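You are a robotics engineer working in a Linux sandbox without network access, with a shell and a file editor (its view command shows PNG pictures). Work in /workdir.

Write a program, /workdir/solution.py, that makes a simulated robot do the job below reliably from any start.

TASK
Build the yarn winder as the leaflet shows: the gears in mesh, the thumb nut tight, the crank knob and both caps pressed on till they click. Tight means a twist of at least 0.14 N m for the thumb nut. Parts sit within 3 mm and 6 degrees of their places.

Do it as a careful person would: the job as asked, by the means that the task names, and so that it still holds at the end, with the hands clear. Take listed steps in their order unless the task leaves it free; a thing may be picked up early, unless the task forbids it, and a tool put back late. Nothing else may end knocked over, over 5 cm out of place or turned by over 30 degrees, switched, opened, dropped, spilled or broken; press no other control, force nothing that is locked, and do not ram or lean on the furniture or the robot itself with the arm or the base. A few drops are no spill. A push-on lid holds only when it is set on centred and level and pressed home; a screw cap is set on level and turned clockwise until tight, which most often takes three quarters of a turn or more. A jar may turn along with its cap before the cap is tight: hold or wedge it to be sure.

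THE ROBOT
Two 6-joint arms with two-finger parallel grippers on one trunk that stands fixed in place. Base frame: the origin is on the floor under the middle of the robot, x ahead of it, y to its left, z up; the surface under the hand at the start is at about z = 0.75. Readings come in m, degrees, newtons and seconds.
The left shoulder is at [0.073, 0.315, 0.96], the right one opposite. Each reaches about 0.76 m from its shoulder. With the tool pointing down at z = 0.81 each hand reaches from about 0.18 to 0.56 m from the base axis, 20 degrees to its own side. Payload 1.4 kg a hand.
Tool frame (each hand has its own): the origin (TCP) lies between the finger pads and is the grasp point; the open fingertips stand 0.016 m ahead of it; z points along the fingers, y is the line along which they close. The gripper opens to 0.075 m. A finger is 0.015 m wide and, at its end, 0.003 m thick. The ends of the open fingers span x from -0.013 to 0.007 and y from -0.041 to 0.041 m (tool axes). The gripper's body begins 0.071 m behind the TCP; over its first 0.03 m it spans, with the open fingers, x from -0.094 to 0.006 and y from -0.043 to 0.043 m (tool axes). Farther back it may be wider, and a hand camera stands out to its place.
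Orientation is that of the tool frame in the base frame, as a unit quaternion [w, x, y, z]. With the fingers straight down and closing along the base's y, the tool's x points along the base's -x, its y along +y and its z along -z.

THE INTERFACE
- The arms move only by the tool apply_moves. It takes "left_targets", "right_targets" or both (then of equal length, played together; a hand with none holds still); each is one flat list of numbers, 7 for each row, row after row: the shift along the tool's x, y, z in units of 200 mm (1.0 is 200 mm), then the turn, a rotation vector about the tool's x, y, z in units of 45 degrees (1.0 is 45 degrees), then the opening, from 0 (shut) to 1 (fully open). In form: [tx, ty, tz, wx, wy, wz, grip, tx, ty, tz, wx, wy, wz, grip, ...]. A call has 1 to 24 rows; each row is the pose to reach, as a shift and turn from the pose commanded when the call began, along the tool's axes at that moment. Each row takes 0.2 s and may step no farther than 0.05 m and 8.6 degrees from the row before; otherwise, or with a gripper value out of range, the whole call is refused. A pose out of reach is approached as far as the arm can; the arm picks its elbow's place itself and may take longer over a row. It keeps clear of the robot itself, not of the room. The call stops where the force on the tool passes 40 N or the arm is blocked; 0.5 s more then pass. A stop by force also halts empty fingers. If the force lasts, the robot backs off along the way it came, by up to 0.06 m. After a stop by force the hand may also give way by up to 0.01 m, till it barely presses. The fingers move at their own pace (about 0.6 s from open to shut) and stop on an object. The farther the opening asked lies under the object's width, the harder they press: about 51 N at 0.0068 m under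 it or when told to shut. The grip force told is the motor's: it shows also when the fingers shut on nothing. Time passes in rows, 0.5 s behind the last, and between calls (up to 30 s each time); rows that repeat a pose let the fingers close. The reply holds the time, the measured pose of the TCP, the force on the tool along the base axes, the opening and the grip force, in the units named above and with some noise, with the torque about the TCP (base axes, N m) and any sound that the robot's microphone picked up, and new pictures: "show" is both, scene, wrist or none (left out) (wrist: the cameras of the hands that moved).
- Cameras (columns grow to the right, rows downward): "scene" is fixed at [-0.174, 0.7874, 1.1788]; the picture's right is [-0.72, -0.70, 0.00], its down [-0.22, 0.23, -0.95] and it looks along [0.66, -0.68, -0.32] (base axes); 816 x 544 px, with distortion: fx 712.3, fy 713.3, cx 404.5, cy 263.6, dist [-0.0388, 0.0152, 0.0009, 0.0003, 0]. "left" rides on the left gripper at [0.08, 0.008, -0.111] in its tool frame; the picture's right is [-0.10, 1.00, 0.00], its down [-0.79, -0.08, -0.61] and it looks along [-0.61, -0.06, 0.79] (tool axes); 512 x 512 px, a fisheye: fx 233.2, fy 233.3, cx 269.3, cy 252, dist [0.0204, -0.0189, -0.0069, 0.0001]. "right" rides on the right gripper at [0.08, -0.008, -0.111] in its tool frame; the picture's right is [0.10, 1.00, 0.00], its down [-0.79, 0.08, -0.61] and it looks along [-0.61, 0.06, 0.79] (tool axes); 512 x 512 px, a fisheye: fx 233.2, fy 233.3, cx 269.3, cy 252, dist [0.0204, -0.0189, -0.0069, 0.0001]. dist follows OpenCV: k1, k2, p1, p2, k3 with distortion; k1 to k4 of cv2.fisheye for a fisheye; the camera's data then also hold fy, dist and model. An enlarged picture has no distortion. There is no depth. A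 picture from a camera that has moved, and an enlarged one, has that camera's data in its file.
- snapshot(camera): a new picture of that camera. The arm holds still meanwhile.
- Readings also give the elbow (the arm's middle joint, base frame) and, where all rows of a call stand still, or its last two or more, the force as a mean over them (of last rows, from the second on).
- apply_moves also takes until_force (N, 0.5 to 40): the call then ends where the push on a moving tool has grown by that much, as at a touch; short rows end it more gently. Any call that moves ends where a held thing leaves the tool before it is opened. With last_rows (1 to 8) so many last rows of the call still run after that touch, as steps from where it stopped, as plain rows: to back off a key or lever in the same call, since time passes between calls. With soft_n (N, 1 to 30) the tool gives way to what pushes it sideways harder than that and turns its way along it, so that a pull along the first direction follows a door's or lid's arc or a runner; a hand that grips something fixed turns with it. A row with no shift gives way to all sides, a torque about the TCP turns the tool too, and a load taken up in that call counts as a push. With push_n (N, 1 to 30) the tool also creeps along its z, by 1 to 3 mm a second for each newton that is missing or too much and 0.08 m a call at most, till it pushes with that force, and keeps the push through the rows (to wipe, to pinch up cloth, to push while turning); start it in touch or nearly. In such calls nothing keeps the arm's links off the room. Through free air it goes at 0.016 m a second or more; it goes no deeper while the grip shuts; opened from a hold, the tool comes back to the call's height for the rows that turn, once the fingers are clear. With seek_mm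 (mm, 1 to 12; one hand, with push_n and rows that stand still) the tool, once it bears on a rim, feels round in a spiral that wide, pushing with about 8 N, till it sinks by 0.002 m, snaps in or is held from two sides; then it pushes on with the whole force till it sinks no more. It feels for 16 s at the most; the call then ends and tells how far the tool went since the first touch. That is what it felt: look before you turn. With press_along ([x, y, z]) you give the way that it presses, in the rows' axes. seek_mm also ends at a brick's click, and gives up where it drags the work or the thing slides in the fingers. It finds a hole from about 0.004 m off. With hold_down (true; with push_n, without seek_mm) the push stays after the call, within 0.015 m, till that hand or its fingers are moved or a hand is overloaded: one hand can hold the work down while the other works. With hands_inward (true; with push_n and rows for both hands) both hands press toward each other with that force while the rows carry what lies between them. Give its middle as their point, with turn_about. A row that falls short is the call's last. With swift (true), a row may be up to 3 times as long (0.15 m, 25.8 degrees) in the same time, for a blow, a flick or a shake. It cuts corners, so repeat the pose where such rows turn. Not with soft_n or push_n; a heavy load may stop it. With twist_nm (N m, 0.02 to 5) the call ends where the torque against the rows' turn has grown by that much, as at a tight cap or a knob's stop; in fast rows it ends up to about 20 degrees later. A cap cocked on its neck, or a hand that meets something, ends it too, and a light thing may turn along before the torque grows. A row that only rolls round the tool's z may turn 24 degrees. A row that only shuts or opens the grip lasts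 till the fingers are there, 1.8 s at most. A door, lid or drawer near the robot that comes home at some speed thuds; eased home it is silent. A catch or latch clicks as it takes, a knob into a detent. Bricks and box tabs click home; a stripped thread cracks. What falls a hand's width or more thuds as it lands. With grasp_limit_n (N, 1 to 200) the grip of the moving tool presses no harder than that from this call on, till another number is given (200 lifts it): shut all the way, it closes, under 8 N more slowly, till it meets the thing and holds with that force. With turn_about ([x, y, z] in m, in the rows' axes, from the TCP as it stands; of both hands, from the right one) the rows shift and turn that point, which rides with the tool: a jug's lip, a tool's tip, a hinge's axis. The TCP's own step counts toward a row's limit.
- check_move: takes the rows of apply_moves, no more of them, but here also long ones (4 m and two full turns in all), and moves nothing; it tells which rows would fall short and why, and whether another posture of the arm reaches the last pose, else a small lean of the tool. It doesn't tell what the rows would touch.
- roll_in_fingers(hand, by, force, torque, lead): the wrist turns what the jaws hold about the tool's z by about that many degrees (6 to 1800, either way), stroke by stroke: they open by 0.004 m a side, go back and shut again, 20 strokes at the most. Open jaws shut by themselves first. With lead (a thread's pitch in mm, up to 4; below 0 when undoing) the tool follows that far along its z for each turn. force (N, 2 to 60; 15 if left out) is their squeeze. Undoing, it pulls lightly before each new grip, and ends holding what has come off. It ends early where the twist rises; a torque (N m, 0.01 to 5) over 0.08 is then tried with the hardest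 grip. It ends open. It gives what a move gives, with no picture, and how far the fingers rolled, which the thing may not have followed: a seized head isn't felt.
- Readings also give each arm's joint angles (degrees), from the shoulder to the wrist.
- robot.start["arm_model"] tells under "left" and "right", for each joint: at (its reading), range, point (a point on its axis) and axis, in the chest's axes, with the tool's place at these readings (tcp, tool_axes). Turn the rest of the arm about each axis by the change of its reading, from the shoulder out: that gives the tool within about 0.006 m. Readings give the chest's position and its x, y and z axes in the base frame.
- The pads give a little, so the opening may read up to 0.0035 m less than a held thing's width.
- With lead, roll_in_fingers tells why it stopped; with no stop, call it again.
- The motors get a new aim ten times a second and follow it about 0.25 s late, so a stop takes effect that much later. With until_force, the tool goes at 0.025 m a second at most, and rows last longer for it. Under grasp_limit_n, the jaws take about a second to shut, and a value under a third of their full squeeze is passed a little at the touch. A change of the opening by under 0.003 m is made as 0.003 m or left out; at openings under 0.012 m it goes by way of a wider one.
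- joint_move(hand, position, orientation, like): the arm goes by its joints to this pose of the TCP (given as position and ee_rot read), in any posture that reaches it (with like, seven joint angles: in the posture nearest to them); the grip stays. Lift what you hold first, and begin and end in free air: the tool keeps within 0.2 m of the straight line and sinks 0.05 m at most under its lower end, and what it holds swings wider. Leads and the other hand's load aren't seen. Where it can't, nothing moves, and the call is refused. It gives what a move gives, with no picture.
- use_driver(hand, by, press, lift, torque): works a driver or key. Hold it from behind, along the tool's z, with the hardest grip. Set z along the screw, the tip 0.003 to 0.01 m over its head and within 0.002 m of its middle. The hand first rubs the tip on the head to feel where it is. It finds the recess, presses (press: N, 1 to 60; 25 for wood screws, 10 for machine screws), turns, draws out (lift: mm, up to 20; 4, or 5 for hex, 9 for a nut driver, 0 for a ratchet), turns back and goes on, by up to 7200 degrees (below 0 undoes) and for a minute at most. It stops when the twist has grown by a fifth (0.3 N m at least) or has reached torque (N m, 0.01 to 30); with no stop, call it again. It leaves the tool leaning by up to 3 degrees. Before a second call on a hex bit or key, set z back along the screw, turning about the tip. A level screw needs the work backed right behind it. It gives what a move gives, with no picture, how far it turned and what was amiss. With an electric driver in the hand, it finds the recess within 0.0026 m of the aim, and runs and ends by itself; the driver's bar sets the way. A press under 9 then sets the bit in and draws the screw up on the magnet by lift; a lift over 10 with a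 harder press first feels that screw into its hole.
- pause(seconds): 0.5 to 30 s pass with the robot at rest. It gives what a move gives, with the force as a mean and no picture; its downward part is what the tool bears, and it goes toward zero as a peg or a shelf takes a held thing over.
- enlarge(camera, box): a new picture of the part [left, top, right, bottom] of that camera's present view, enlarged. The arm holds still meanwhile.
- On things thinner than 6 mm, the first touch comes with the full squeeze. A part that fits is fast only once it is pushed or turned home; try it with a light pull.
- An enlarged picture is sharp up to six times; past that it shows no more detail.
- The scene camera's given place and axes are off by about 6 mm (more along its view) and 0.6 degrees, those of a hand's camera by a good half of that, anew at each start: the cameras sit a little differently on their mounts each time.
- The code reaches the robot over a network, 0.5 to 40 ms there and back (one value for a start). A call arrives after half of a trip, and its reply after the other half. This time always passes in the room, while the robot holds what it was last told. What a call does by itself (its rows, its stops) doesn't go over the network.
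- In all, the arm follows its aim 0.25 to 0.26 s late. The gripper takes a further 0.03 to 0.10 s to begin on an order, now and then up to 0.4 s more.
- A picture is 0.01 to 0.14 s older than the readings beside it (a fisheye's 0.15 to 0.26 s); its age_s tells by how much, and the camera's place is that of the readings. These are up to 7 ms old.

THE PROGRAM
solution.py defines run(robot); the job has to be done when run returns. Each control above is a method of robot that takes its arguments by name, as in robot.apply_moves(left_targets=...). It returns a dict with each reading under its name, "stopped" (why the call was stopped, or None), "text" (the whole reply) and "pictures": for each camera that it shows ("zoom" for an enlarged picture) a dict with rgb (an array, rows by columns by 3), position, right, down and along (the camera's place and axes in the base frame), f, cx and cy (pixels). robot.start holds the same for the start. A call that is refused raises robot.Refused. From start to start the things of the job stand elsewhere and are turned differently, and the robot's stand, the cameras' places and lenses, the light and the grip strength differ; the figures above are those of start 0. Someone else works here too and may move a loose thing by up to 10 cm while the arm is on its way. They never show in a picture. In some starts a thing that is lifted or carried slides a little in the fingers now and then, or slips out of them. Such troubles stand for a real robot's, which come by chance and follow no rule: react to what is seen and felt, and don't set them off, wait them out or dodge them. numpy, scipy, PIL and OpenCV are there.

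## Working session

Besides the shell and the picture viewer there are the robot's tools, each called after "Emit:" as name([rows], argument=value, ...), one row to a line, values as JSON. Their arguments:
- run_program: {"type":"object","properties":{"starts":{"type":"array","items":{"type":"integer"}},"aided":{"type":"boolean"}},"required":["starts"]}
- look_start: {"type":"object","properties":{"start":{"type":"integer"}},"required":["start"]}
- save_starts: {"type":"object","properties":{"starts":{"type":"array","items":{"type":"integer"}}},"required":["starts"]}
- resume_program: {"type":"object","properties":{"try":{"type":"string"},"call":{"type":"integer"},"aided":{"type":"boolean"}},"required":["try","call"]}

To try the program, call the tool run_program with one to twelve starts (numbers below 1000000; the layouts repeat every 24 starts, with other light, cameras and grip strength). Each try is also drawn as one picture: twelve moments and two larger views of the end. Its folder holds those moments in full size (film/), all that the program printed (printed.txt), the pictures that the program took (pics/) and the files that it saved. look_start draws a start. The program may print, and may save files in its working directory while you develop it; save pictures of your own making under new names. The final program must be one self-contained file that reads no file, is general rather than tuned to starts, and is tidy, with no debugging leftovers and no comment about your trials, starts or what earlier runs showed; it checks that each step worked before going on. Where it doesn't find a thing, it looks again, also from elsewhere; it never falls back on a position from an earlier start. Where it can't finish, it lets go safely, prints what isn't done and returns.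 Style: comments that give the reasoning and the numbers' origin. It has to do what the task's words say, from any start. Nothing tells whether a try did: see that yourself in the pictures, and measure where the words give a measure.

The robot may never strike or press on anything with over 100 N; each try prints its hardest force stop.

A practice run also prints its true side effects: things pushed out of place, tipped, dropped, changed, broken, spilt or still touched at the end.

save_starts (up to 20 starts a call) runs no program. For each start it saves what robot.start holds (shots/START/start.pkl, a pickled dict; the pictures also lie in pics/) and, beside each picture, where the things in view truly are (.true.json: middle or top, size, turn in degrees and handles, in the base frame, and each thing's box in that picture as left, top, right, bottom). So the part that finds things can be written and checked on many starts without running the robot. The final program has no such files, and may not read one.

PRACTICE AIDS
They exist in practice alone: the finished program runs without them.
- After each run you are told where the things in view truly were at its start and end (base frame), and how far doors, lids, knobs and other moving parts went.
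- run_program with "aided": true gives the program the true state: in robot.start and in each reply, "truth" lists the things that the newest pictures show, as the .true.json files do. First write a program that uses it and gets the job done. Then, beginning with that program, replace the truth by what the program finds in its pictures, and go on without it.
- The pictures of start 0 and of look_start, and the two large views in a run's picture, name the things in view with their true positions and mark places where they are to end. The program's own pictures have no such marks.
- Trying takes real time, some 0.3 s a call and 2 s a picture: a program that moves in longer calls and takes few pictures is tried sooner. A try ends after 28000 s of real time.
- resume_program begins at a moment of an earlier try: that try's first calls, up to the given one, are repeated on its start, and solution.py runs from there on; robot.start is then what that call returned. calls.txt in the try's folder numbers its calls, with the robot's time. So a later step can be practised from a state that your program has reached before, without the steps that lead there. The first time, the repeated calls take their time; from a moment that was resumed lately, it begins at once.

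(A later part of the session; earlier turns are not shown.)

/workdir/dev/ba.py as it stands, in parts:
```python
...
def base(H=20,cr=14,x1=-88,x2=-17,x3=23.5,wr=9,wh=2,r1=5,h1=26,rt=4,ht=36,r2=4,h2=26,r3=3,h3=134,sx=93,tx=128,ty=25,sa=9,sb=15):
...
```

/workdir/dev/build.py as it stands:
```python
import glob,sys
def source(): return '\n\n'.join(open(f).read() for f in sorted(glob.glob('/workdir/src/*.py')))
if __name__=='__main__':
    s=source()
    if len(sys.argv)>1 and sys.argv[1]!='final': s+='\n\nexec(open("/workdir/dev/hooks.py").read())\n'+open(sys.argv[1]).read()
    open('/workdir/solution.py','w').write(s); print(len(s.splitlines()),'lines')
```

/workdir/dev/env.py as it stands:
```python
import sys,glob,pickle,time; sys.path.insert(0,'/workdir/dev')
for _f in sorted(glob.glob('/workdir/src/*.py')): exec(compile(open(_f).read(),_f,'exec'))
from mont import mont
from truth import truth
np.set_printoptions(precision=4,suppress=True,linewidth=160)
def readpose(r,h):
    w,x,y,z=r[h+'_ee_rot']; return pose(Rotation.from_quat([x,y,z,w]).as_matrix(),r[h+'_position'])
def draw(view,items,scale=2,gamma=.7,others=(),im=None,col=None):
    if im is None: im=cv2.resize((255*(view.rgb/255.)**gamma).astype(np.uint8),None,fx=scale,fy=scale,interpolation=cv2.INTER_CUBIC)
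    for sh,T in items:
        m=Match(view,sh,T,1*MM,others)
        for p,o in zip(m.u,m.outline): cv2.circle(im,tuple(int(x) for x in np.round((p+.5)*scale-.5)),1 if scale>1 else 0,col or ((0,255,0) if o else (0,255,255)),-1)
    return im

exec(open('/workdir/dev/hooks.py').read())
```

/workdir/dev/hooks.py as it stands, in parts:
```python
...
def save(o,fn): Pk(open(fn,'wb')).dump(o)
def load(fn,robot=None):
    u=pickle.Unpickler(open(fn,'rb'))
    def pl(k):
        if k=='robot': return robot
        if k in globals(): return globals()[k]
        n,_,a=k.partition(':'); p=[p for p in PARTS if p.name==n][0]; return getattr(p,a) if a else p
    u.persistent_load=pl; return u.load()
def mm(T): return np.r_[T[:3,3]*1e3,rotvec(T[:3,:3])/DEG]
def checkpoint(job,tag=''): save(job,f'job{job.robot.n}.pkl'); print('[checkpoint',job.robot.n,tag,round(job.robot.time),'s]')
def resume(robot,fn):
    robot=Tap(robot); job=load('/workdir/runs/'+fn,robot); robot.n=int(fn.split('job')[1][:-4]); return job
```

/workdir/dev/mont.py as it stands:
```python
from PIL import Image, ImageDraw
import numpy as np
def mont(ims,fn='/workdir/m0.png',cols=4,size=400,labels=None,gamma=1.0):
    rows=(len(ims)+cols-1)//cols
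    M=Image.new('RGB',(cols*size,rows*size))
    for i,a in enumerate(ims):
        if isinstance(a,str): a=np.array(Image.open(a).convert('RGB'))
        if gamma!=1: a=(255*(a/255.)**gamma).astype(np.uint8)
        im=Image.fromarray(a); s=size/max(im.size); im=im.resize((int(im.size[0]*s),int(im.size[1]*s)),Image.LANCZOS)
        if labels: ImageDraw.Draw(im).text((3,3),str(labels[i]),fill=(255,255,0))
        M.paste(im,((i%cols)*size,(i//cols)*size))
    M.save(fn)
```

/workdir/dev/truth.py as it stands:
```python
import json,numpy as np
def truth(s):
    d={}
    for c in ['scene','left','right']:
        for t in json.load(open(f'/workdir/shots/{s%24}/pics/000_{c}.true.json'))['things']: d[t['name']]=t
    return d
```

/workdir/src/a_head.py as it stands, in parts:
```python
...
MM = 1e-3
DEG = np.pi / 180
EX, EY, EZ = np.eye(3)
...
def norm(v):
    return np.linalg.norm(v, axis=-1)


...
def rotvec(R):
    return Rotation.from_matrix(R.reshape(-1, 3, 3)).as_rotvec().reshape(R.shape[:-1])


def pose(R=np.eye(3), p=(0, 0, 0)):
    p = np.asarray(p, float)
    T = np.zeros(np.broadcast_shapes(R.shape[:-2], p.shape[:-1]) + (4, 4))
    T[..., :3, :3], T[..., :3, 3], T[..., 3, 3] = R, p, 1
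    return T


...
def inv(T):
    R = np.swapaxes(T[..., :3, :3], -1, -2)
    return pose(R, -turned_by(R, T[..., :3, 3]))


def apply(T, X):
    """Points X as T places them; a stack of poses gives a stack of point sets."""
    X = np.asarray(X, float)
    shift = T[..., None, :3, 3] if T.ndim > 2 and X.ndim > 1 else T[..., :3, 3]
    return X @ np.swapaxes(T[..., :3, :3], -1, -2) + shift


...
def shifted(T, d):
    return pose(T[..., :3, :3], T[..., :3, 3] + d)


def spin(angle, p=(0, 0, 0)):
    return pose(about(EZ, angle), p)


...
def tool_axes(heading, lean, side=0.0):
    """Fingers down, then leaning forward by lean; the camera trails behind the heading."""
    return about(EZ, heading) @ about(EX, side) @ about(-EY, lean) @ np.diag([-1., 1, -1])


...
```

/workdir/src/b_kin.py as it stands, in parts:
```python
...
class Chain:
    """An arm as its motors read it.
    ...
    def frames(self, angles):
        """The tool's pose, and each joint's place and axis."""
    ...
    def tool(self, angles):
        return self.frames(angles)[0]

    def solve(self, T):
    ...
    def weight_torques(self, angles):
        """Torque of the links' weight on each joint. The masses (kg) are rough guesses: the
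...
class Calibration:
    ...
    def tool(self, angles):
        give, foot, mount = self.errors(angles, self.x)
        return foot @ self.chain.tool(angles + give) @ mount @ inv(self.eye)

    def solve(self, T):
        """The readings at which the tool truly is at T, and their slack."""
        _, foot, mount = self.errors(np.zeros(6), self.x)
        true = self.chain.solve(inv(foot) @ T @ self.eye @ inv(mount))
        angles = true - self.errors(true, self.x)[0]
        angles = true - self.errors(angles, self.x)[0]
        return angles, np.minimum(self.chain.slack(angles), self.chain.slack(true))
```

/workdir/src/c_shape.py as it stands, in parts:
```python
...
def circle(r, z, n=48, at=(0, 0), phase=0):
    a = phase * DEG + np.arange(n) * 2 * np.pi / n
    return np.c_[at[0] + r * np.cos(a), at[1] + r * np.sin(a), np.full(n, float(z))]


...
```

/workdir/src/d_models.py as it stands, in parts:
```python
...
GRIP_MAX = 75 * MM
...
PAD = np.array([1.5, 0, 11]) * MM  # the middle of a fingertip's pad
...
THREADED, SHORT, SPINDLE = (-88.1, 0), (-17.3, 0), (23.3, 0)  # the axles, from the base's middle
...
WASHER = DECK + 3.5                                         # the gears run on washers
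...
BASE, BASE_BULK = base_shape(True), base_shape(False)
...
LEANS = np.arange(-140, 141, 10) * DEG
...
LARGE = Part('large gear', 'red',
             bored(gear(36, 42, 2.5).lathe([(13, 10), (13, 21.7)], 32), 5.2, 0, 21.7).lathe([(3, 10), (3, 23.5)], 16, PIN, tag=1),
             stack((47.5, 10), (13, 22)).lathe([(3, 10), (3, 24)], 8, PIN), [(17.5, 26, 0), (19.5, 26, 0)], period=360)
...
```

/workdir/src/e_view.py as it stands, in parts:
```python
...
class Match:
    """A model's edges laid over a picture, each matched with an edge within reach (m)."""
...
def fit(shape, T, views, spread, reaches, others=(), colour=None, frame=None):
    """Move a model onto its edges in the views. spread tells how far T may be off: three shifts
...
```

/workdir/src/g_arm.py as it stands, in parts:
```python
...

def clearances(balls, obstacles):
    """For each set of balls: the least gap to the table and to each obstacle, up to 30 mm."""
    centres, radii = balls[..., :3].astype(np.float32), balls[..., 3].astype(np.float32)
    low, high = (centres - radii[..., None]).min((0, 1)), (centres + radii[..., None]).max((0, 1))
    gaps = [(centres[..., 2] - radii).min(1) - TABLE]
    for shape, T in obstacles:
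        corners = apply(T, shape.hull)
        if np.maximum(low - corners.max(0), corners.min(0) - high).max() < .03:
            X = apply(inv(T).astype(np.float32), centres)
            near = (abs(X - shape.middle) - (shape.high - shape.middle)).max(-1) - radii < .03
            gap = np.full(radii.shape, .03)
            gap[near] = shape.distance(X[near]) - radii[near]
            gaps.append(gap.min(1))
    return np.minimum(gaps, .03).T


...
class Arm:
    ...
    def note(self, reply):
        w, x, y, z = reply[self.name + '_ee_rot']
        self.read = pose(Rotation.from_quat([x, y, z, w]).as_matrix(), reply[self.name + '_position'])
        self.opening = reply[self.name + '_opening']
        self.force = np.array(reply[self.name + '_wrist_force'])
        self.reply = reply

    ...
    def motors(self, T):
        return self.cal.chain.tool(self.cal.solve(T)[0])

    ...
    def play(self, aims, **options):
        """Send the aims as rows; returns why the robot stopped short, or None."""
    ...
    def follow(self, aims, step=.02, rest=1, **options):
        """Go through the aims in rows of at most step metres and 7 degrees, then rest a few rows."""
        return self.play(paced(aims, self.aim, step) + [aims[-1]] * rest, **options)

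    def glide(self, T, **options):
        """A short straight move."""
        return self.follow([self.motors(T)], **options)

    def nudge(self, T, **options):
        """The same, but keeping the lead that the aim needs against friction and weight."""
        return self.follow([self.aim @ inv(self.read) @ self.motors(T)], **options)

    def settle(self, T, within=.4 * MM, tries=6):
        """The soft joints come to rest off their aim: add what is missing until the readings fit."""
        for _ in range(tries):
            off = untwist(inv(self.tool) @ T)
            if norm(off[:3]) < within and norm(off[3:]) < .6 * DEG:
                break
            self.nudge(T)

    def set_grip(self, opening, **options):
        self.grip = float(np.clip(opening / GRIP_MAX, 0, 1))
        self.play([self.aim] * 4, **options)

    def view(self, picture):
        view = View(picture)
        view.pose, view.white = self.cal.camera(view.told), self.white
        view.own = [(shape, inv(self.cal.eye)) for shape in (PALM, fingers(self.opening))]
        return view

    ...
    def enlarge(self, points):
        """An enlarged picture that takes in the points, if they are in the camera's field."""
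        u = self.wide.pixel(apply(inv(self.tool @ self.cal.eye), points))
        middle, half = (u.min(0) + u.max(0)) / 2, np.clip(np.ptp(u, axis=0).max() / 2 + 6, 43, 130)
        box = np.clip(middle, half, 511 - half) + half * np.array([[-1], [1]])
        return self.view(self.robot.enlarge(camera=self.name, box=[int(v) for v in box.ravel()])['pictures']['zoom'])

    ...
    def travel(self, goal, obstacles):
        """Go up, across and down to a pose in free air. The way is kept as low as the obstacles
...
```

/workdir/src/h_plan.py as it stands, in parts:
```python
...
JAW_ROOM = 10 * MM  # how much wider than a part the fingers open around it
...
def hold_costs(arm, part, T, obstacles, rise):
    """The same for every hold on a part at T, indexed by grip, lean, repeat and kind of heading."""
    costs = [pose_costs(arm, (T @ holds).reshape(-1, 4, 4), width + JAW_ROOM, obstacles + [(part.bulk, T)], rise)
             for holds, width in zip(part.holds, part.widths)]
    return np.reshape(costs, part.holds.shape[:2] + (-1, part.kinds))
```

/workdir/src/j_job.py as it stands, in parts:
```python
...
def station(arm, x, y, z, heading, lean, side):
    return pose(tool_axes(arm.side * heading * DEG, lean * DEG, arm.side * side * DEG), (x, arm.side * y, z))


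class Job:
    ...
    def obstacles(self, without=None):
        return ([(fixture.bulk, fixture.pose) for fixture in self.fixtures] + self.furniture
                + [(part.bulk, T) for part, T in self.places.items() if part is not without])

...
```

```bash
cd /workdir && export OMP_NUM_THREADS=1; cat > dev/t.py <<'E'
exec(open('/workdir/dev/env.py').read())
for n in (2,20):
    log=pickle.load(open(f'runs/009_start{n}/id.pkl','rb')); s=pickle.load(open(f'shots/{n}/start.pkl','rb'))
    for k in range(6):
        L=log[22*k:22*k+22]; c=Chain(s,L[0][0]); A=np.array([l[1] for l in L]); R=np.array([l[2] for l in L]); lead=(A-R)/DEG
        sg=np.sign(A[1]-A[0]); up=lead[[1,17,18]].mean(0); dn=lead[[8,9,10]].mean(0)
        T,P,X=c.frames(R); W=np.array([l[4] for l in L]); tau=(np.cross(X,T[:,None,:3,3]-P)*W[:,None,:3]).sum(-1)+(X*W[:,None,3:]).sum(-1)
        kp=[-np.polyfit(lead[:,j]*DEG,tau[:,j],1)[0] for j in range(6)]
        print(n,L[0][0][0],(A[0]/DEG).round(),'band',((up-dn)*sg/2).round(2),'bias',((up+dn)/2).round(2),'kp',np.round(kp),'g',c.weight_torques(A[0]).round(1)[1:5])
        if k==0 and n==2:
            print(np.c_[((A-A[0])/DEG*sg)[:,0],lead*sg].round(2))
E
python3 dev/t.py
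```

```text
2 l [19. 24. 11. 46. -1.  4.] band [ 0.2   0.39 -0.04  0.41  0.2   0.28] bias [ 0.    0.04 -0.07 -0.04 -0.11  0.05] kp [ 19.  12.  -6. -25.   7.   4.] g [7.3 4.4 0.2 0. ]
[[-0.   -0.25  0.52 -0.12 -0.49  0.35  0.01]
 [ 1.5   0.23  0.57 -0.17  0.46  0.36  0.26]
 [ 1.3   0.05  0.32 -0.3   0.17  0.17 -0.02]
 [ 1.1  -0.09  0.09 -0.27 -0.08  0.05 -0.25]
 [ 0.9  -0.1  -0.06 -0.1   0.03 -0.21 -0.04]
 [ 0.7  -0.15 -0.2   0.04 -0.14 -0.16 -0.18]
 [ 0.5  -0.24 -0.32 -0.17 -0.09 -0.09 -0.24]
 [ 0.3  -0.3  -0.29 -0.17 -0.16  0.03 -0.27]
 [-0.   -0.21 -0.49 -0.06 -0.56  0.   -0.42]
 [-0.4  -0.25 -0.23 -0.1  -0.18 -0.04 -0.41]
 [-1.5  -0.15 -0.34  0.08 -0.59 -0.22 -0.15]
 [-1.3   0.02 -0.06 -0.12 -0.   -0.03  0.21]
 [-1.1   0.09  0.13 -0.05  0.04  0.18  0.16]
 [-0.9   0.11  0.28  0.11  0.15  0.35  0.26]
 [-0.7   0.17  0.38  0.09  0.08  0.27  0.26]
 [-0.5  -0.03  0.5  -0.2   0.31  0.46  0.04]
 [-0.3   0.12  0.25 -0.03  0.14  0.28  0.14]
 [-0.    0.15  0.32 -0.08  0.22  0.17  0.27]
 [ 0.4   0.2   0.37 -0.08  0.42  0.4   0.17]
 [ 0.4   0.06  0.39 -0.05  0.4   0.52  0.15]
 [ 0.5   0.11  0.32  0.06 -0.01  0.59  0.26]
 [ 0.6   0.2   0.34  0.    0.16  0.21  0.36]]
2 l [ 14.  27.   9.  10. -10.  10.] band [0.17 0.37 0.05 0.25 0.25 0.18] bias [ 0.05  0.01 -0.14  0.04 -0.03  0.  ] kp [20. 11. 74. 22. 12. -1.] g [8.3 5.  0.9 0. ]
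2 l [ 4. -0. 22. 69.  0. 54.] band [0.14 0.18 0.15 0.26 0.34 0.2 ] bias [ 0.08 -0.12  0.11 -0.17 -0.05  0.06] kp [21.  1. 93. 56. -1. 11.] g [ 4.4  4.4 -0.  -0. ]
2 r [-19.  24.  10.  46.   1.  -4.] band [0.14 0.26 0.09 0.22 0.38 0.14] bias [ 0.12  0.08 -0.19  0.12 -0.14  0.01] kp [ 21. -12.  87.  36.  -3.  -1.] g [ 7.3  4.4  0.2 -0. ]
2 r [-14.  27.   9.  10.  10. -10.] band [0.11 0.43 0.11 0.07 0.27 0.17] bias [ 0.07  0.06 -0.19 -0.01 -0.05 -0.08] kp [22. 25. 33. -5. -4.  1.] g [ 8.3  5.   0.9 -0. ]
2 r [ -3.  -0.  22.  69.   0. -53.] band [0.14 0.29 0.32 0.35 0.31 0.27] bias [-0.02  0.2  -0.29 -0.02 -0.06 -0.08] kp [ 11.  -3.  56. -28.   9.  -2.] g [ 4.4  4.4 -0.   0. ]
20 l [19. 24. 10. 46. -1.  4.] band [0.05 0.29 0.1  0.13 0.38 0.14] bias [ 0.08 -0.06  0.13 -0.31 -0.02 -0.05] kp [63. 26. -3. 14. 11.  8.] g [7.3 4.4 0.2 0. ]
20 l [ 14.  27.   9.  10. -10.  10.] band [0.16 0.34 0.06 0.37 0.3  0.28] bias [ 0.09  0.02 -0.13 -0.14  0.09 -0.11] kp [24.  9.  4. 28.  5. -1.] g [8.3 5.  0.9 0. ]
20 l [ 3. -0. 22. 69.  0. 53.] band [ 0.11  0.04 -0.06  0.35  0.39  0.24] bias [-0.04  0.15  0.11 -0.34  0.07 -0.12] kp [ 17. -10. -15.  43.  -1.   5.] g [ 4.4  4.4 -0.  -0. ]
20 r [-19.  24.  11.  46.   1.  -4.] band [0.11 0.36 0.1  0.22 0.25 0.27] bias [ 0.08  0.06 -0.14 -0.11 -0.07 -0.06] kp [  7. -14.  75.  30.  -2.   3.] g [ 7.3  4.4  0.2 -0. ]
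20 r [-14.  27.   9.  10.  10. -10.] band [0.24 0.47 0.01 0.14 0.33 0.18] bias [ 0.04 -0.11 -0.03 -0.    0.12  0.02] kp [ 11.  32.  83. -20.  -5.   0.] g [ 8.3  5.   0.9 -0. ]
20 r [ -3.  -0.  22.  69.   0. -53.] band [0.06 0.31 0.4  0.53 0.22 0.14] bias [ 0.08  0.25 -0.38 -0.03 -0.01  0.08] kp [ 24. -12.  40.  -9.  18.  -4.] g [ 4.4  4.4 -0.   0. ]
```

```bash
cd /workdir && cat > dev/p1.py <<'E'
def run(robot):
    job=resume(robot,'008_start3/job38.pkl'); L=job.arms[0]; robot=job.robot
    T=station(L,.45,.40,.87,15,20,0); L.glide(T); c=L.cal.chain
    def show(t): print(t,mm(L.read)[:3]-mm(L.aim)[:3],(c.solve(L.aim)-L.angles)/DEG,L.reply['left_joint angles'])
    show('arr')
    for k in range(6): L.play([L.aim]); show('1row')
    for k in range(3): L.play([L.aim]*10); show('10rows')
    for k in range(4): L.note(robot.pause(seconds=2)); show('pause')
    for k in range(4):
        L.follow([shifted(L.aim,-.004*EZ)],.001); show('slow down')
    for k in range(2):
        L.follow([shifted(L.aim,-.01*EZ)],.001); show('slow down')
    for k in range(3):
        L.follow([shifted(L.aim,.03*EZ),L.aim],.01); show('updown')
    for k in range(3):
        q=c.solve(L.aim); L.play([c.tool(q+s*DEG*np.array([.5,1,-1,1,1,1])) for s in (.8,.8,-.6,-.6,.4,.4,-.25,-.25,.1,.1,0,0)]); show('degauss')
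E
python3 dev/build.py dev/p1.py
```

```text
1070 lines
```

Emit:
resume_program(try="008_start3", call=38)

```text
start 3: the program ran to its end; ended at 105 s after 26 calls; force stops 0; side effects: none; picture: runs/010_start3/film.png
truly, at the start (base frame, m): yarn winder base middle [0.506, -0.036, 0.827], turned -53.0 degrees; large gear middle [0.567, 0.285, 0.77], turned -90.0 degrees; medium gear middle [0.493, 0.164, 0.767], turned -87.0 degrees; small gear middle [0.427, 0.173, 0.779], turned 89.0 degrees; yarn plate middle [0.439, -0.412, 0.766], turned 43.0 degrees; winding cone middle [0.592, -0.26, 0.8], turned -36.0 degrees; tall yarn guide middle [0.602, -0.326, 0.814], turned -90.0 degrees; short yarn guide middle [0.602, -0.386, 0.794], turned -90.0 degrees; thumb nut middle [0.419, 0.336, 0.765], turned 3.0 degrees; axle cap middle [0.439, 0.284, 0.764], turned -9.0 degrees; crank knob middle [0.393, 0.286, 0.768], turned 40.0 degrees; cone cap middle [0.55, -0.323, 0.764], turned -158.0 degrees; cone board middle [0.507, -0.316, 0.762], turned -90.0 degrees; gear board middle [0.505, 0.245, 0.754], turned -90.0 degrees
truly, at the end (base frame, m): yarn winder base middle [0.506, -0.036, 0.827], turned -53.0 degrees; large gear middle [0.567, 0.285, 0.77], turned -90.0 degrees; medium gear middle [0.493, 0.164, 0.767], turned -87.0 degrees; small gear middle [0.427, 0.173, 0.779], turned 89.0 degrees; yarn plate middle [0.439, -0.412, 0.766], turned 43.0 degrees; winding cone middle [0.592, -0.26, 0.8], turned -36.0 degrees; tall yarn guide middle [0.602, -0.326, 0.814], turned -90.0 degrees; short yarn guide middle [0.602, -0.386, 0.794], turned -90.0 degrees; thumb nut middle [0.419, 0.336, 0.765], turned 3.0 degrees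; axle cap middle [0.439, 0.284, 0.764], turned -9.0 degrees; crank knob middle [0.393, 0.286, 0.768], turned 40.0 degrees; cone cap middle [0.55, -0.323, 0.764], turned -158.0 degrees; gear board middle [0.505, 0.245, 0.754], turned -90.0 degrees; cone board middle [0.507, -0.316, 0.762], turned -90.0 degrees
0.8, 35.7, 88.7, 0.2]
1row [-2.64  1.55  0.61] [-0.36  0.25 -0.16 -0.38  0.22 -0.34] [-15.4, 23.8, 0.0, 100.8, 35.7, 88.7, 0.2]
1row [-2.64  1.55  0.71] [-0.36  0.25 -0.15 -0.4   0.22 -0.34] [-15.4, 23.8, 0.0, 100.8, 35.7, 88.7, 0.2]
1row [-2.54  1.55  0.71] [-0.36  0.24 -0.12 -0.41  0.21 -0.33] [-15.4, 23.8, 0.0, 100.8, 35.7, 88.7, 0.2]
1row [-2.54  1.55  0.71] [-0.36  0.24 -0.12 -0.41  0.21 -0.33] [-15.4, 23.8, 0.0, 100.8, 35.7, 88.7, 0.2]
10rows [-2.44  1.55  0.71] [-0.36  0.31 -0.24 -0.25  0.25 -0.44] [-15.4, 23.8, 0.0, 100.8, 35.7, 88.7, 0.2]
10rows [-2.34  1.55  0.81] [-0.35  0.29 -0.2  -0.28  0.25 -0.44] [-15.4, 23.8, 0.0, 100.8, 35.7, 88.7, 0.2]
10rows [-2.24  1.55  0.81] [-0.35  0.28 -0.17 -0.29  0.25 -0.43] [-15.4, 23.9, 0.0, 100.8, 35.7, 88.7, 0.2]
pause [-2.14  1.55  0.91] [-0.35  0.26 -0.13 -0.31  0.24 -0.43] [-15.4, 23.9, 0.0, 100.8, 35.7, 88.7, 0.2]
pause [-2.04  1.45  0.91] [-0.33  0.25 -0.11 -0.32  0.24 -0.41] [-15.4, 23.9, 0.0, 100.7, 35.7, 88.7, 0.2]
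pause [-1.94  1.45  1.01] [-0.32  0.24 -0.07 -0.35  0.24 -0.41] [-15.4, 23.9, 0.0, 100.7, 35.7, 88.7, 0.2]
pause [-1.94  1.45  1.01] [-0.32  0.24 -0.07 -0.35  0.24 -0.41] [-15.4, 23.9, 0.0, 100.7, 35.7, 88.7, 0.2]
slow down [0.36 0.75 3.51] [-0.16  0.38  0.25 -0.36  0.24 -0.24] [-15.2, 24.2, 0.0, 100.8, 34.9, 88.7, 0.3]
slow down [0.76 0.35 3.71] [-0.09  0.35  0.35 -0.43  0.21 -0.17] [-15.2, 24.4, 0.0, 101.3, 34.1, 88.7, 0.4]
slow down [ 0.66 -0.15  2.21] [-0.02  0.19  0.23 -0.27  0.17 -0.11] [-15.1, 25.0, 0.0, 101.8, 33.1, 88.8, 0.5]
slow down [ 0.56 -0.15  3.21] [-0.02  0.31  0.31 -0.46  0.18 -0.11] [-15.1, 25.2, 0.0, 102.4, 32.4, 88.8, 0.5]
slow down [1.16 0.55 2.81] [-0.1   0.22  0.32 -0.28  0.22 -0.19] [-15.1, 26.2, 0.0, 103.4, 30.2, 88.8, 0.5]
slow down [0.56 0.35 2.61] [-0.09  0.26  0.24 -0.34  0.2  -0.18] [-15.1, 27.1, 0.0, 104.6, 28.3, 88.7, 0.5]
updown [ 0.36 -0.05  3.31] [-0.04  0.39  0.22 -0.45  0.18 -0.13] [-15.1, 26.9, 0.0, 104.7, 28.3, 88.8, 0.5]
updown [ 0.56 -0.15  4.31] [-0.02  0.46  0.37 -0.67  0.18 -0.11] [-15.1, 26.9, 0.0, 104.5, 28.5, 88.8, 0.5]
updown [ 0.06 -0.25  3.41] [-0.02  0.46  0.13 -0.44  0.18 -0.12] [-15.1, 27.0, 0.0, 104.6, 28.3, 88.8, 0.5]
degauss [ 0.16 -0.15  1.01] [-0.02  0.03  0.22 -0.32  0.15 -0.12] [-15.1, 27.4, 0.0, 104.5, 28.4, 88.8, 0.5]
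degauss [0.16 0.75 0.71] [-0.11  0.05  0.1  -0.09  0.04 -0.  ] [-15.1, 27.3, 0.0, 104.7, 28.0, 89.0, 0.7]
degauss [-0.64  0.15 -1.79] [-0.16 -0.06 -0.38  0.47  0.26  0.1 ] [-15.2, 27.5, 0.0, 105.1, 27.5, 88.8, 0.8]
```

```bash
cd /workdir && cat > dev/p1.py <<'E'
BAND=np.array([.15,.33,.15,.3,.25,.2])*DEG
def step(a,T,mode):
    c=a.cal.chain; goal=a.cal.solve(T)[0]; err=goal-a.angles; lead=c.solve(a.aim)-a.angles
    if mode==0: q=goal+lead
    if mode==1: q=goal+np.where((err*lead>0)|(abs(err)<.05*DEG),lead,.7*BAND*np.sign(err))
    if mode==2: q=goal+BAND*np.clip(err/(.08*DEG),-1,1)
    if mode==3:
        way=q0=a.angles; q=goal+np.where((err*lead>0)|(abs(err)<.05*DEG),lead,.7*BAND*np.sign(err))
        return a.follow([c.tool(q)],.002,rest=0)
    a.follow([c.tool(q)],.01,rest=1)
def run(robot):
    job=resume(robot,'008_start3/job38.pkl'); L=job.arms[0]; robot=job.robot
    for mode in range(4):
        rng=np.random.default_rng(0); E=[]
        for k in range(8):
            T=station(L,.36+.2*k/8,.40+rng.uniform(-.03,.03),.86,15+rng.uniform(-30,30),10+3*k,0); L.follow([L.motors(shifted(T,.02*EZ))],.035); e=[]
            for i in range(5): step(L,T,mode); e.append((L.tool-T)[:3,3]*1e3)
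            E.append(e)
        E=np.array(E); print(mode,'xy',np.sqrt((E[...,:2]**2).sum(-1).mean(0)),'z',np.sqrt((E[...,2]**2).mean(0)),'best xy',norm(E[...,:2]).min(1))
E
python3 dev/build.py dev/p1.py
```

```text
1073 lines
```

Emit:
resume_program(try="008_start3", call=38)

```text
start 3: the program ran to its end; ended at 271 s after 192 calls; force stops 0; side effects: none; picture: runs/011_start3/film.png
truly, at the start (base frame, m): yarn winder base middle [0.506, -0.036, 0.827], turned -53.0 degrees; large gear middle [0.567, 0.285, 0.77], turned -90.0 degrees; medium gear middle [0.493, 0.164, 0.767], turned -87.0 degrees; small gear middle [0.427, 0.173, 0.779], turned 89.0 degrees; yarn plate middle [0.439, -0.412, 0.766], turned 43.0 degrees; winding cone middle [0.592, -0.26, 0.8], turned -36.0 degrees; tall yarn guide middle [0.602, -0.326, 0.814], turned -90.0 degrees; short yarn guide middle [0.602, -0.386, 0.794], turned -90.0 degrees; thumb nut middle [0.419, 0.336, 0.765], turned 3.0 degrees; axle cap middle [0.439, 0.284, 0.764], turned -9.0 degrees; crank knob middle [0.393, 0.286, 0.768], turned 40.0 degrees; cone cap middle [0.55, -0.323, 0.764], turned -158.0 degrees; cone board middle [0.507, -0.316, 0.762], turned -90.0 degrees; gear board middle [0.505, 0.245, 0.754], turned -90.0 degrees
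truly, at the end (base frame, m): yarn winder base middle [0.506, -0.036, 0.827], turned -53.0 degrees; large gear middle [0.567, 0.285, 0.77], turned -90.0 degrees; medium gear middle [0.493, 0.164, 0.767], turned -87.0 degrees; small gear middle [0.427, 0.173, 0.779], turned 89.0 degrees; yarn plate middle [0.439, -0.412, 0.766], turned 43.0 degrees; winding cone middle [0.592, -0.26, 0.8], turned -36.0 degrees; tall yarn guide middle [0.602, -0.326, 0.814], turned -90.0 degrees; short yarn guide middle [0.602, -0.386, 0.794], turned -90.0 degrees; thumb nut middle [0.419, 0.336, 0.765], turned 3.0 degrees; axle cap middle [0.439, 0.284, 0.764], turned -9.0 degrees; crank knob middle [0.393, 0.286, 0.768], turned 40.0 degrees; cone cap middle [0.55, -0.323, 0.764], turned -158.0 degrees; gear board middle [0.505, 0.245, 0.754], turned -90.0 degrees; cone board middle [0.507, -0.316, 0.762], turned -90.0 degrees
0 xy [1.49 0.85 1.05 0.84 0.7 ] z [3.45 1.68 1.6  1.24 1.22] best xy [0.35 0.2  0.42 0.25 0.81 0.56 0.44 0.15]
1 xy [1.21 1.25 0.95 0.98 0.96] z [1.04 1.78 1.08 0.93 0.86] best xy [0.42 0.87 0.88 0.39 0.45 0.04 0.62 0.76]
2 xy [1.16 1.24 1.37 0.96 1.08] z [0.81 0.77 0.64 0.67 0.78] best xy [0.43 0.43 0.03 0.99 0.45 0.94 1.29 0.6 ]
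3 xy [1.3  0.77 1.23 1.11 1.1 ] z [1.86 1.39 0.88 0.5  0.82] best xy [0.59 0.45 0.22 0.42 0.56 0.34 0.63 0.82]
```

```bash
cd /workdir && python3 - <<'E'
s=open('src/g_arm.py').read()
a=s.index('    def glide(self'); b=s.index('    def set_grip')
s=s[:a]+'''    def glide(self, T, **options):
        """A short straight move. Friction stops each joint a little early, so the aim goes that much further."""
        goal = self.cal.solve(T)[0]
        lead = FRICTION * np.clip((goal - self.angles) / (.08 * DEG), -1, 1)
        return self.follow([self.cal.chain.tool(goal + lead)], **options)

    def settle(self, T, within=.8 * MM, tries=5):
        """Glide to T, then add what is still missing to the aim until the readings fit."""
        self.glide(T, step=.012)
        for _ in range(tries):
            if norm((self.tool - T)[:3, 3] * [1, 1, .6]) < within:
                break
            self.follow([self.aim @ inv(self.read) @ self.motors(T)])

'''+s[b:]
s=s.replace('''def clearances(''','''FRICTION = np.array([.15, .33, .15, .3, .25, .2]) * DEG  # how far each joint trails its aim


def clearances(''')
open('src/g_arm.py','w').write(s)
E
cat > dev/exp.py <<'E'
def seat_of(job,at,z,turn=0): return job.base.pose@spin(turn*DEG,np.r_[at,z]*MM)
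def plan(job,part,targets,rise=.03,arms=None):
    best=(np.inf,)
    for arm in arms or job.arms:
        ob=job.obstacles(part); take=hold_costs(arm,part,job.places[part],ob,.04)
        for Q in targets:
            put=hold_costs(arm,part,Q,ob,rise); tot=take.min(2)+put.min(2); g,l,k=np.unravel_index(tot.argmin(),tot.shape)
            if tot.min()<best[0]:
                i,j=(c[g,l,:,k].argmin()*part.kinds+k for c in(take,put)); best=(tot.min(),arm,part.holds[g,l,i],part.holds[g,l,j],Q,part.widths[g]); info=(arm.name,g,LEANS[l]/DEG,take[g,l,:,k].min(),put[g,l,:,k].min())
    print('plan',part.name,info); return best[1:]
PICS=[]
def shot(view,items): PICS.append(draw(view,items,1))
def draw(view,items,scale=2,gamma=.7,others=(),im=None,col=None):
    if im is None: im=cv2.resize((255*(view.rgb/255.)**gamma).astype(np.uint8),None,fx=scale,fy=scale,interpolation=cv2.INTER_CUBIC)
    for sh,T in items:
        m=Match(view,sh,T,1*MM,others)
        for p,o in zip(m.u,m.outline): cv2.circle(im,tuple(int(x) for x in np.round((p+.5)*scale-.5)),1,col or ((0,255,0) if o else (0,255,255)),-1)
    return im
def finish(cols=4,size=400):
    from mont import mont
    mont(PICS,cols=cols,size=size)
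def pick(job,arm,part,hold,width):
    arm.grip=(width+JAW_ROOM+.01)/GRIP_MAX; T=job.places[part]
    arm.travel(shifted(T@hold,.04*EZ),job.obstacles())
    v=arm.enlarge(apply(T,part.bulk.hull))
    T2,q=fit(part.shape,T,[v],[.004,.004,.0005,.01,.01,.05],(4,3,2,1.5,1,1,.7),job.obstacles(part),part.colour); print(' prefit',mm(inv(T)@T2),round(q,2)); T=T2
    arm.grip=(width+JAW_ROOM)/GRIP_MAX; arm.settle(shifted(T@hold,.012*EZ),1.5*MM); arm.settle(T@hold,1.2*MM); print(' at',(arm.tool-T@hold)[:3,3]*1e3)
    arm.set_grip(0); print(' opening',arm.opening*1e3,arm.reply[arm.name+'_gripper_force'],(arm.tool-T@hold)[:3,3]*1e3)
    arm.part,arm.hold=part,inv(arm.tool)@T; del job.places[part]
    arm.glide(shifted(T@hold,.04*EZ),rest=2); inhand(job,arm)
def inhand(job,arm):
    part=arm.part; T=arm.tool@arm.hold; v=arm.enlarge(apply(T,part.bulk.hull)); tool=v.pose@inv(arm.cal.eye)
    T,q=fit(part.shape,tool@arm.hold,[v],[.0015,.001,.0015,.02,.05,.05],(3,2,1.5,1,1,.7,.7),(),part.colour,frame=tool@pose(p=PAD))
    H=inv(tool)@T; print(' inhand',(H-arm.hold)[:3,3]*1e3,rotvec(H[:3,:3]@arm.hold[:3,:3].T)/DEG,round(q,2)); arm.hold=H; shot(v,[(part.shape,T)]); return v
def basefit(job,arm,Q):
    B=job.base.pose; v=arm.enlarge(apply(Q,np.array([(x,y,0) for x in(-.07,.07) for y in(-.07,.07)])))
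    ot=[(arm.part.bulk,arm.tool@arm.hold)]+[(p.bulk,T) for p,T in job.places.items()]
    B2,q=fit(BASE,B,[v],[.002,.002,.0004,.002,.002,.01],(3,2,1.5,1,1,.7),ot,'wood',frame=Q); print(' base',((B2@inv(B)@Q)-Q)[:3,3]*1e3,rotvec(B2[:3,:3]@B[:3,:3].T)/DEG,round(q,2)); shot(v,[(BASE,B2)])
    return B2@inv(B)@Q
def where(arm,Q): return mm(inv(Q)@arm.tool@arm.hold)
def said(arm): return ' | '.join(l for l in arm.reply['text'].split('\n') if not l.startswith(('left','right','chest','time')))
E
cat > dev/p1.py <<'E'
exec(open('/workdir/dev/exp.py').read())
def run(robot):
    job=resume(robot,'008_start3/job38.pkl'); robot=job.robot
    part=LARGE
    arm,h0,h1,Q,w=plan(job,part,[seat_of(job,THREADED,WASHER,a) for a in(180,225)])
    pick(job,arm,part,h0,w); Q=Q@h1@inv(h0)
    up=lambda z,x=0,y=0:Q@pose(p=np.array([x,y,z])*MM)@inv(arm.hold)
    arm.travel(up(45),job.obstacles()); Q=basefit(job,arm,Q); inhand(job,arm); checkpoint(job); save(Q,'Q.pkl')
    for x,y in [(0,0),(1.5,0),(0,2.5),(-3.5,0)]:
        arm.settle(up(36,x,y),.6*MM); print('over',x,y,where(arm,Q))
        a0=arm.aim
        for d in (8,14,24,44):
            arm.follow([shifted(a0,-d*MM*EZ)],.003,rest=2); print('  ',d,where(arm,Q),arm.force,said(arm))
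            if d==14 and where(arm,Q)[2]>29:
                arm.play([arm.aim]*3,push_n=8,seek_mm=5,press_along=list(-arm.aim[2,:3])); print('  seek',where(arm,Q),said(arm)); break
        arm.glide(up(45),step=.006); print('   out',where(arm,Q))
    finish()
E
python3 dev/build.py dev/p1.py
```

```text
1072 lines
```

Emit:
resume_program(try="008_start3", call=38)

```text
start 3: the program ran to its end; ended at 154 s after 52 calls; force stops 0; side effects: winder large is still touched; picture: runs/012_start3/film.png
truly, at the start (base frame, m): yarn winder base middle [0.506, -0.036, 0.827], turned -53.0 degrees; large gear middle [0.567, 0.285, 0.77], turned -90.0 degrees; medium gear middle [0.493, 0.164, 0.767], turned -87.0 degrees; small gear middle [0.427, 0.173, 0.779], turned 89.0 degrees; yarn plate middle [0.439, -0.412, 0.766], turned 43.0 degrees; winding cone middle [0.592, -0.26, 0.8], turned -36.0 degrees; tall yarn guide middle [0.602, -0.326, 0.814], turned -90.0 degrees; short yarn guide middle [0.602, -0.386, 0.794], turned -90.0 degrees; thumb nut middle [0.419, 0.336, 0.765], turned 3.0 degrees; axle cap middle [0.439, 0.284, 0.764], turned -9.0 degrees; crank knob middle [0.393, 0.286, 0.768], turned 40.0 degrees; cone cap middle [0.55, -0.323, 0.764], turned -158.0 degrees; cone board middle [0.507, -0.316, 0.762], turned -90.0 degrees; gear board middle [0.505, 0.245, 0.754], turned -90.0 degrees
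truly, at the end (base frame, m): yarn winder base middle [0.493, -0.017, 0.827], turned -53.0 degrees; large gear middle [0.441, 0.048, 0.811], turned 175.0 degrees; medium gear middle [0.493, 0.164, 0.767], turned -87.0 degrees; small gear middle [0.427, 0.173, 0.779], turned 89.0 degrees; yarn plate middle [0.439, -0.412, 0.766], turned 43.0 degrees; winding cone middle [0.592, -0.26, 0.8], turned -36.0 degrees; tall yarn guide middle [0.602, -0.326, 0.814], turned -90.0 degrees; short yarn guide middle [0.602, -0.386, 0.794], turned -90.0 degrees; thumb nut middle [0.419, 0.336, 0.765], turned 3.0 degrees; axle cap middle [0.439, 0.284, 0.764], turned -9.0 degrees; crank knob middle [0.392, 0.287, 0.768], turned 104.0 degrees; cone cap middle [0.55, -0.323, 0.764], turned -158.0 degrees; gear board middle [0.505, 0.245, 0.754], turned -90.0 degrees; yarn winder leaflet middle [0.766, -0.096, 0.883], turned -88.0 degrees; cone board middle [0.507, -0.316, 0.762], turned -90.0 degrees
plan large gear ('left', np.int64(1), np.float64(20.0), np.float64(0.8710741339413337), np.float64(0.8769007472794074))
 prefit [ 0.9  -1.2  -0.16 -0.02  0.14 -0.09] 0.9
 at [-0.06  0.57  0.04]
 opening 24.5 57.0 [-0.15  0.97 -0.46]
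 inhand [-0.47  0.96  0.08] [-0.11 -0.12  0.01] 0.89
 base [0.67 0.37 0.01] [-0.    0.   -0.13] 0.74
 inhand [-0.03 -0.02  0.01] [ 0.05 -0.01 -0.  ] 0.89
[checkpoint 48  67 s]
over 0 0 [ 1.47 -1.12 36.45 -0.18 -0.15  0.1 ]
   8 [-1.05  1.86 35.83  0.12  0.5  -0.05] [-0.3 -0.2 -0.2] 
   14 [-0.22  0.93 32.06 -0.03  0.45 -0.05] [-1.2  0.4  1.5] 
  seek [ 0.27 -1.37 -0.55  0.15  1.86  0.77] the left tool went since the first touch: [-0.0007, 0.0003, -0.0003]
   out [ 0.2  -2.28  0.55  0.67  1.8   0.07]
over 1.5 0 [ 3.1  -0.43 36.46 -0.08 -0.16 -0.14]
   8 [ 0.87  0.54 33.87  0.23  0.47 -0.13] [-0.3 -0.3  0. ] 
   14 [ 0.35  0.59 28.38  0.22  0.45 -0.07] [ 0.1  0.4 -0.2] 
   24 [ 0.68 -0.   21.32  0.12  0.5  -0.05] [0.7 0.  1.4] 
   44 [ 0.93 -0.16  0.48 -0.12  0.26 -0.07] [1.1 0.2 3. ] 
   out [ 0.63 -2.26  0.59  0.47  1.1   0.2 ]
over 0 2.5 [ 0.79  3.81 35.79  0.33  0.12  0.03]
   8 [-0.42  4.93 34.38  0.46  0.48 -0.25] [ 1.4 -0.3 -0.2] 
   14 [-1.03  5.   32.8   0.58  0.67 -0.13] [0.8 0.5 1.9] 
  seek [-4.33  4.94 31.97  5.47 10.66 -1.06] the left tool went since the first touch: [-0.0011, -0.0004, -0.0002]
   out [-10.71  13.08  24.72   8.85  12.78  -1.54]
over -3.5 0 [ 10.91 -12.61  25.9   -2.4   -3.46   0.41]
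   8 [ 10.31 -12.4   24.2   -2.21  -3.29   0.26] [ 1.8 -2.4 -0.9] 
   14 [ 10.23 -12.56  22.12  -2.09  -3.09   0.38] [ 0.2 -3.1 -0.8] 
   24 [ 10.04 -12.35  21.31  -1.99  -3.14   0.36] [-0.1 -1.8  5.8] 
   44 [ 10.15 -12.11  20.42  -1.94  -3.04   0.38] [ 1.5 -1.9 13.5] 
   out [ 10.52 -10.62  19.61   4.32   8.23   0.21]
```

```bash
cd /workdir && cat $(ls -d runs/* | tail -1)/printed.txt
```

```text
plan large gear ('left', np.int64(1), np.float64(20.0), np.float64(0.8710741339413337), np.float64(0.8769007472794074))
 prefit [ 0.9  -1.2  -0.16 -0.02  0.14 -0.09] 0.9
 at [-0.06  0.57  0.04]
 opening 24.5 57.0 [-0.15  0.97 -0.46]
 inhand [-0.47  0.96  0.08] [-0.11 -0.12  0.01] 0.89
 base [0.67 0.37 0.01] [-0.    0.   -0.13] 0.74
 inhand [-0.03 -0.02  0.01] [ 0.05 -0.01 -0.  ] 0.89
[checkpoint 48  67 s]
over 0 0 [ 1.47 -1.12 36.45 -0.18 -0.15  0.1 ]
   8 [-1.05  1.86 35.83  0.12  0.5  -0.05] [-0.3 -0.2 -0.2] 
   14 [-0.22  0.93 32.06 -0.03  0.45 -0.05] [-1.2  0.4  1.5] 
  seek [ 0.27 -1.37 -0.55  0.15  1.86  0.77] the left tool went since the first touch: [-0.0007, 0.0003, -0.0003]
   out [ 0.2  -2.28  0.55  0.67  1.8   0.07]
over 1.5 0 [ 3.1  -0.43 36.46 -0.08 -0.16 -0.14]
   8 [ 0.87  0.54 33.87  0.23  0.47 -0.13] [-0.3 -0.3  0. ] 
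   14 [ 0.35  0.59 28.38  0.22  0.45 -0.07] [ 0.1  0.4 -0.2] 
   24 [ 0.68 -0.   21.32  0.12  0.5  -0.05] [0.7 0.  1.4] 
   44 [ 0.93 -0.16  0.48 -0.12  0.26 -0.07] [1.1 0.2 3. ] 
   out [ 0.63 -2.26  0.59  0.47  1.1   0.2 ]
over 0 2.5 [ 0.79  3.81 35.79  0.33  0.12  0.03]
   8 [-0.42  4.93 34.38  0.46  0.48 -0.25] [ 1.4 -0.3 -0.2] 
   14 [-1.03  5.   32.8   0.58  0.67 -0.13] [0.8 0.5 1.9] 
  seek [-4.33  4.94 31.97  5.47 10.66 -1.06] the left tool went since the first touch: [-0.0011, -0.0004, -0.0002]
   out [-10.71  13.08  24.72   8.85  12.78  -1.54]
over -3.5 0 [ 10.91 -12.61  25.9   -2.4   -3.46   0.41]
   8 [ 10.31 -12.4   24.2   -2.21  -3.29   0.26] [ 1.8 -2.4 -0.9] 
   14 [ 10.23 -12.56  22.12  -2.09  -3.09   0.38] [ 0.2 -3.1 -0.8] 
   24 [ 10.04 -12.35  21.31  -1.99  -3.14   0.36] [-0.1 -1.8  5.8] 
   44 [ 10.15 -12.11  20.42  -1.94  -3.04   0.38] [ 1.5 -1.9 13.5] 
   out [ 10.52 -10.62  19.61   4.32   8.23   0.21]
```

```bash
cd /workdir && cat > dev/p1.py <<'E'
exec(open('/workdir/dev/exp.py').read())
def run(robot):
    job=resume(robot,'008_start3/job38.pkl'); robot=job.robot; L=job.arms[0]; c=L.cal.chain; log=[]; rng=np.random.default_rng(0); L.grip=0
    K=np.array([80,80,80,20,10,10.])
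    for h,l,sd in [(0,10,0),(0,40,0),(60,25,0),(-60,25,0)]:
        T=pose(tool_axes(h*DEG,l*DEG,sd*DEG),[.46,.22,.758+.008])@pose(p=-PAD) if h==0 else pose(tool_axes(h*DEG,l*DEG,sd*DEG),[.5,.225,.758+.008])@pose(p=-PAD)
        L.travel(shifted(T,.05*EZ),job.obstacles()); L.glide(T,step=.01); q0=L.cal.solve(T)[0]
        R,P,A=c.frames(q0); tip=apply(R,[4,0,16]*np.array(MM)); J=np.cross(A,tip-P)
        for F in [(0,0,3),(0,0,8),(0,0,15),(2,0,15),(-2,0,15),(0,2,15),(0,-2,15),(0,0,22),(0,0,8),(0,0,0)]:
            q=q0-J@np.array(F)/K; L.follow([c.tool(q)],.01,rest=3)
            log.append((q,L.angles,np.r_[L.reply['left_mean force'],L.reply['left_ft_torque']],F,q0)); 
        L.glide(shifted(T,.05*EZ))
    pickle.dump(log,open('id.pkl','wb'))
E
python3 dev/build.py dev/p1.py; cat > dev/t.py <<'E'
exec(open('/workdir/dev/env.py').read())
L=pickle.load(open(sorted(glob.glob('runs/*/id.pkl'))[-1],'rb')); s=pickle.load(open(f'shots/3/start.pkl','rb')); c=Chain(s,'left')
A=np.array([l[0] for l in L]); R=np.array([l[1] for l in L]); lead=A-R; T,P,X=c.frames(R); W=np.array([l[2] for l in L])
tau=(np.cross(X,T[:,None,:3,3]-P)*W[:,None,:3]).sum(-1)+(X*W[:,None,3:]).sum(-1)
for j in range(6): p=np.polyfit(lead[:,j],-tau[:,j],1); print(j,p,np.std(np.polyval(p,lead[:,j])+tau[:,j]).round(2),np.ptp(lead[:,j]/DEG).round(1))
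for l,t in list(zip(L,T)): 
    if l[3] in((0,0,3),(0,0,22)): print(l[3],l[2],(t-c.tool(l[4]))[:3,3]*1e3,(l[1]-l[4])/DEG)
E
```

```text
1068 lines
```

Emit:
resume_program(try="008_start3", call=38)

```text
start 3: the program ran to its end; ended at 147 s after 52 calls; force stops 0; side effects: none; picture: runs/013_start3/film.png
truly, at the start (base frame, m): yarn winder base middle [0.506, -0.036, 0.827], turned -53.0 degrees; large gear middle [0.567, 0.285, 0.77], turned -90.0 degrees; medium gear middle [0.493, 0.164, 0.767], turned -87.0 degrees; small gear middle [0.427, 0.173, 0.779], turned 89.0 degrees; yarn plate middle [0.439, -0.412, 0.766], turned 43.0 degrees; winding cone middle [0.592, -0.26, 0.8], turned -36.0 degrees; tall yarn guide middle [0.602, -0.326, 0.814], turned -90.0 degrees; short yarn guide middle [0.602, -0.386, 0.794], turned -90.0 degrees; thumb nut middle [0.419, 0.336, 0.765], turned 3.0 degrees; axle cap middle [0.439, 0.284, 0.764], turned -9.0 degrees; crank knob middle [0.393, 0.286, 0.768], turned 40.0 degrees; cone cap middle [0.55, -0.323, 0.764], turned -158.0 degrees; cone board middle [0.507, -0.316, 0.762], turned -90.0 degrees; gear board middle [0.505, 0.245, 0.754], turned -90.0 degrees
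truly, at the end (base frame, m): yarn winder base middle [0.506, -0.036, 0.827], turned -53.0 degrees; large gear middle [0.568, 0.285, 0.77], turned -90.0 degrees; medium gear middle [0.494, 0.164, 0.767], turned -87.0 degrees; small gear middle [0.428, 0.173, 0.779], turned 89.0 degrees; yarn plate middle [0.439, -0.412, 0.766], turned 43.0 degrees; winding cone middle [0.592, -0.26, 0.8], turned -36.0 degrees; tall yarn guide middle [0.602, -0.326, 0.814], turned -90.0 degrees; short yarn guide middle [0.602, -0.386, 0.794], turned -90.0 degrees; thumb nut middle [0.42, 0.336, 0.765], turned 3.0 degrees; axle cap middle [0.44, 0.284, 0.764], turned -9.0 degrees; crank knob middle [0.393, 0.287, 0.768], turned 104.0 degrees; cone cap middle [0.55, -0.323, 0.764], turned -158.0 degrees; gear board middle [0.506, 0.245, 0.754], turned -90.0 degrees; cone board middle [0.507, -0.316, 0.762], turned -90.0 degrees; yarn winder leaflet middle [0.766, -0.096, 0.883], turned -88.0 degrees
```

```bash
cd /workdir && python3 dev/t.py
```

```text
0 [79.61  0.13] 0.16 0.9
1 [80.67 -0.21] 0.37 6.4
2 [78.2   0.13] 0.54 4.0
3 [10.54 -0.03] 0.21 10.7
4 [ 9.7  -0.01] 0.05 7.9
5 [ 6.7 -0. ] 0.04 1.2
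(0, 0, 3) [-1.41  0.24  1.69  0.   -0.04 -0.03] [-2.79  1.31 -3.44] [ 0.15  0.26  0.45 -0.2  -0.08 -0.04]
(0, 0, 22) [ 1.05 -0.11 20.27 -0.01  0.07 -0.04] [-3.79  2.11 -5.84] [ 0.05  0.59  0.5  -0.27  0.32  0.12]
(0, 0, 3) [-0.99  0.41  2.89 -0.02 -0.03  0.01] [-1.34  0.89 -1.55] [ 0.12  0.09  0.57 -0.8  -0.13  0.1 ]
(0, 0, 22) [-4.5   0.82 23.    0.01 -0.03 -0.01] [-4.54  1.49 -5.45] [-0.05  0.49  1.16 -1.46  0.25  0.03]
(0, 0, 3) [-1.3   0.06  2.2  -0.01  0.   -0.02] [-2.33  0.86 -2.6 ] [ 0.16  0.23  0.18  0.12 -0.31  0.02]
(0, 0, 22) [-0.74  0.47 19.7   0.06  0.02 -0.01] [-4.03 -0.44 -5.7 ] [ 0.09  0.65  0.15  0.16 -0.71  0.17]
(0, 0, 3) [-0.41 -0.17  3.82  0.04 -0.09  0.01] [-1.27  0.63 -2.44] [ 0.08  0.29  0.08  0.01 -0.07  0.18]
(0, 0, 22) [-0.22  0.14 20.84  0.02  0.06  0.02] [-3.07  1.83 -5.64] [ 0.08  0.47  0.54 -0.46  0.34 -0.21]
```

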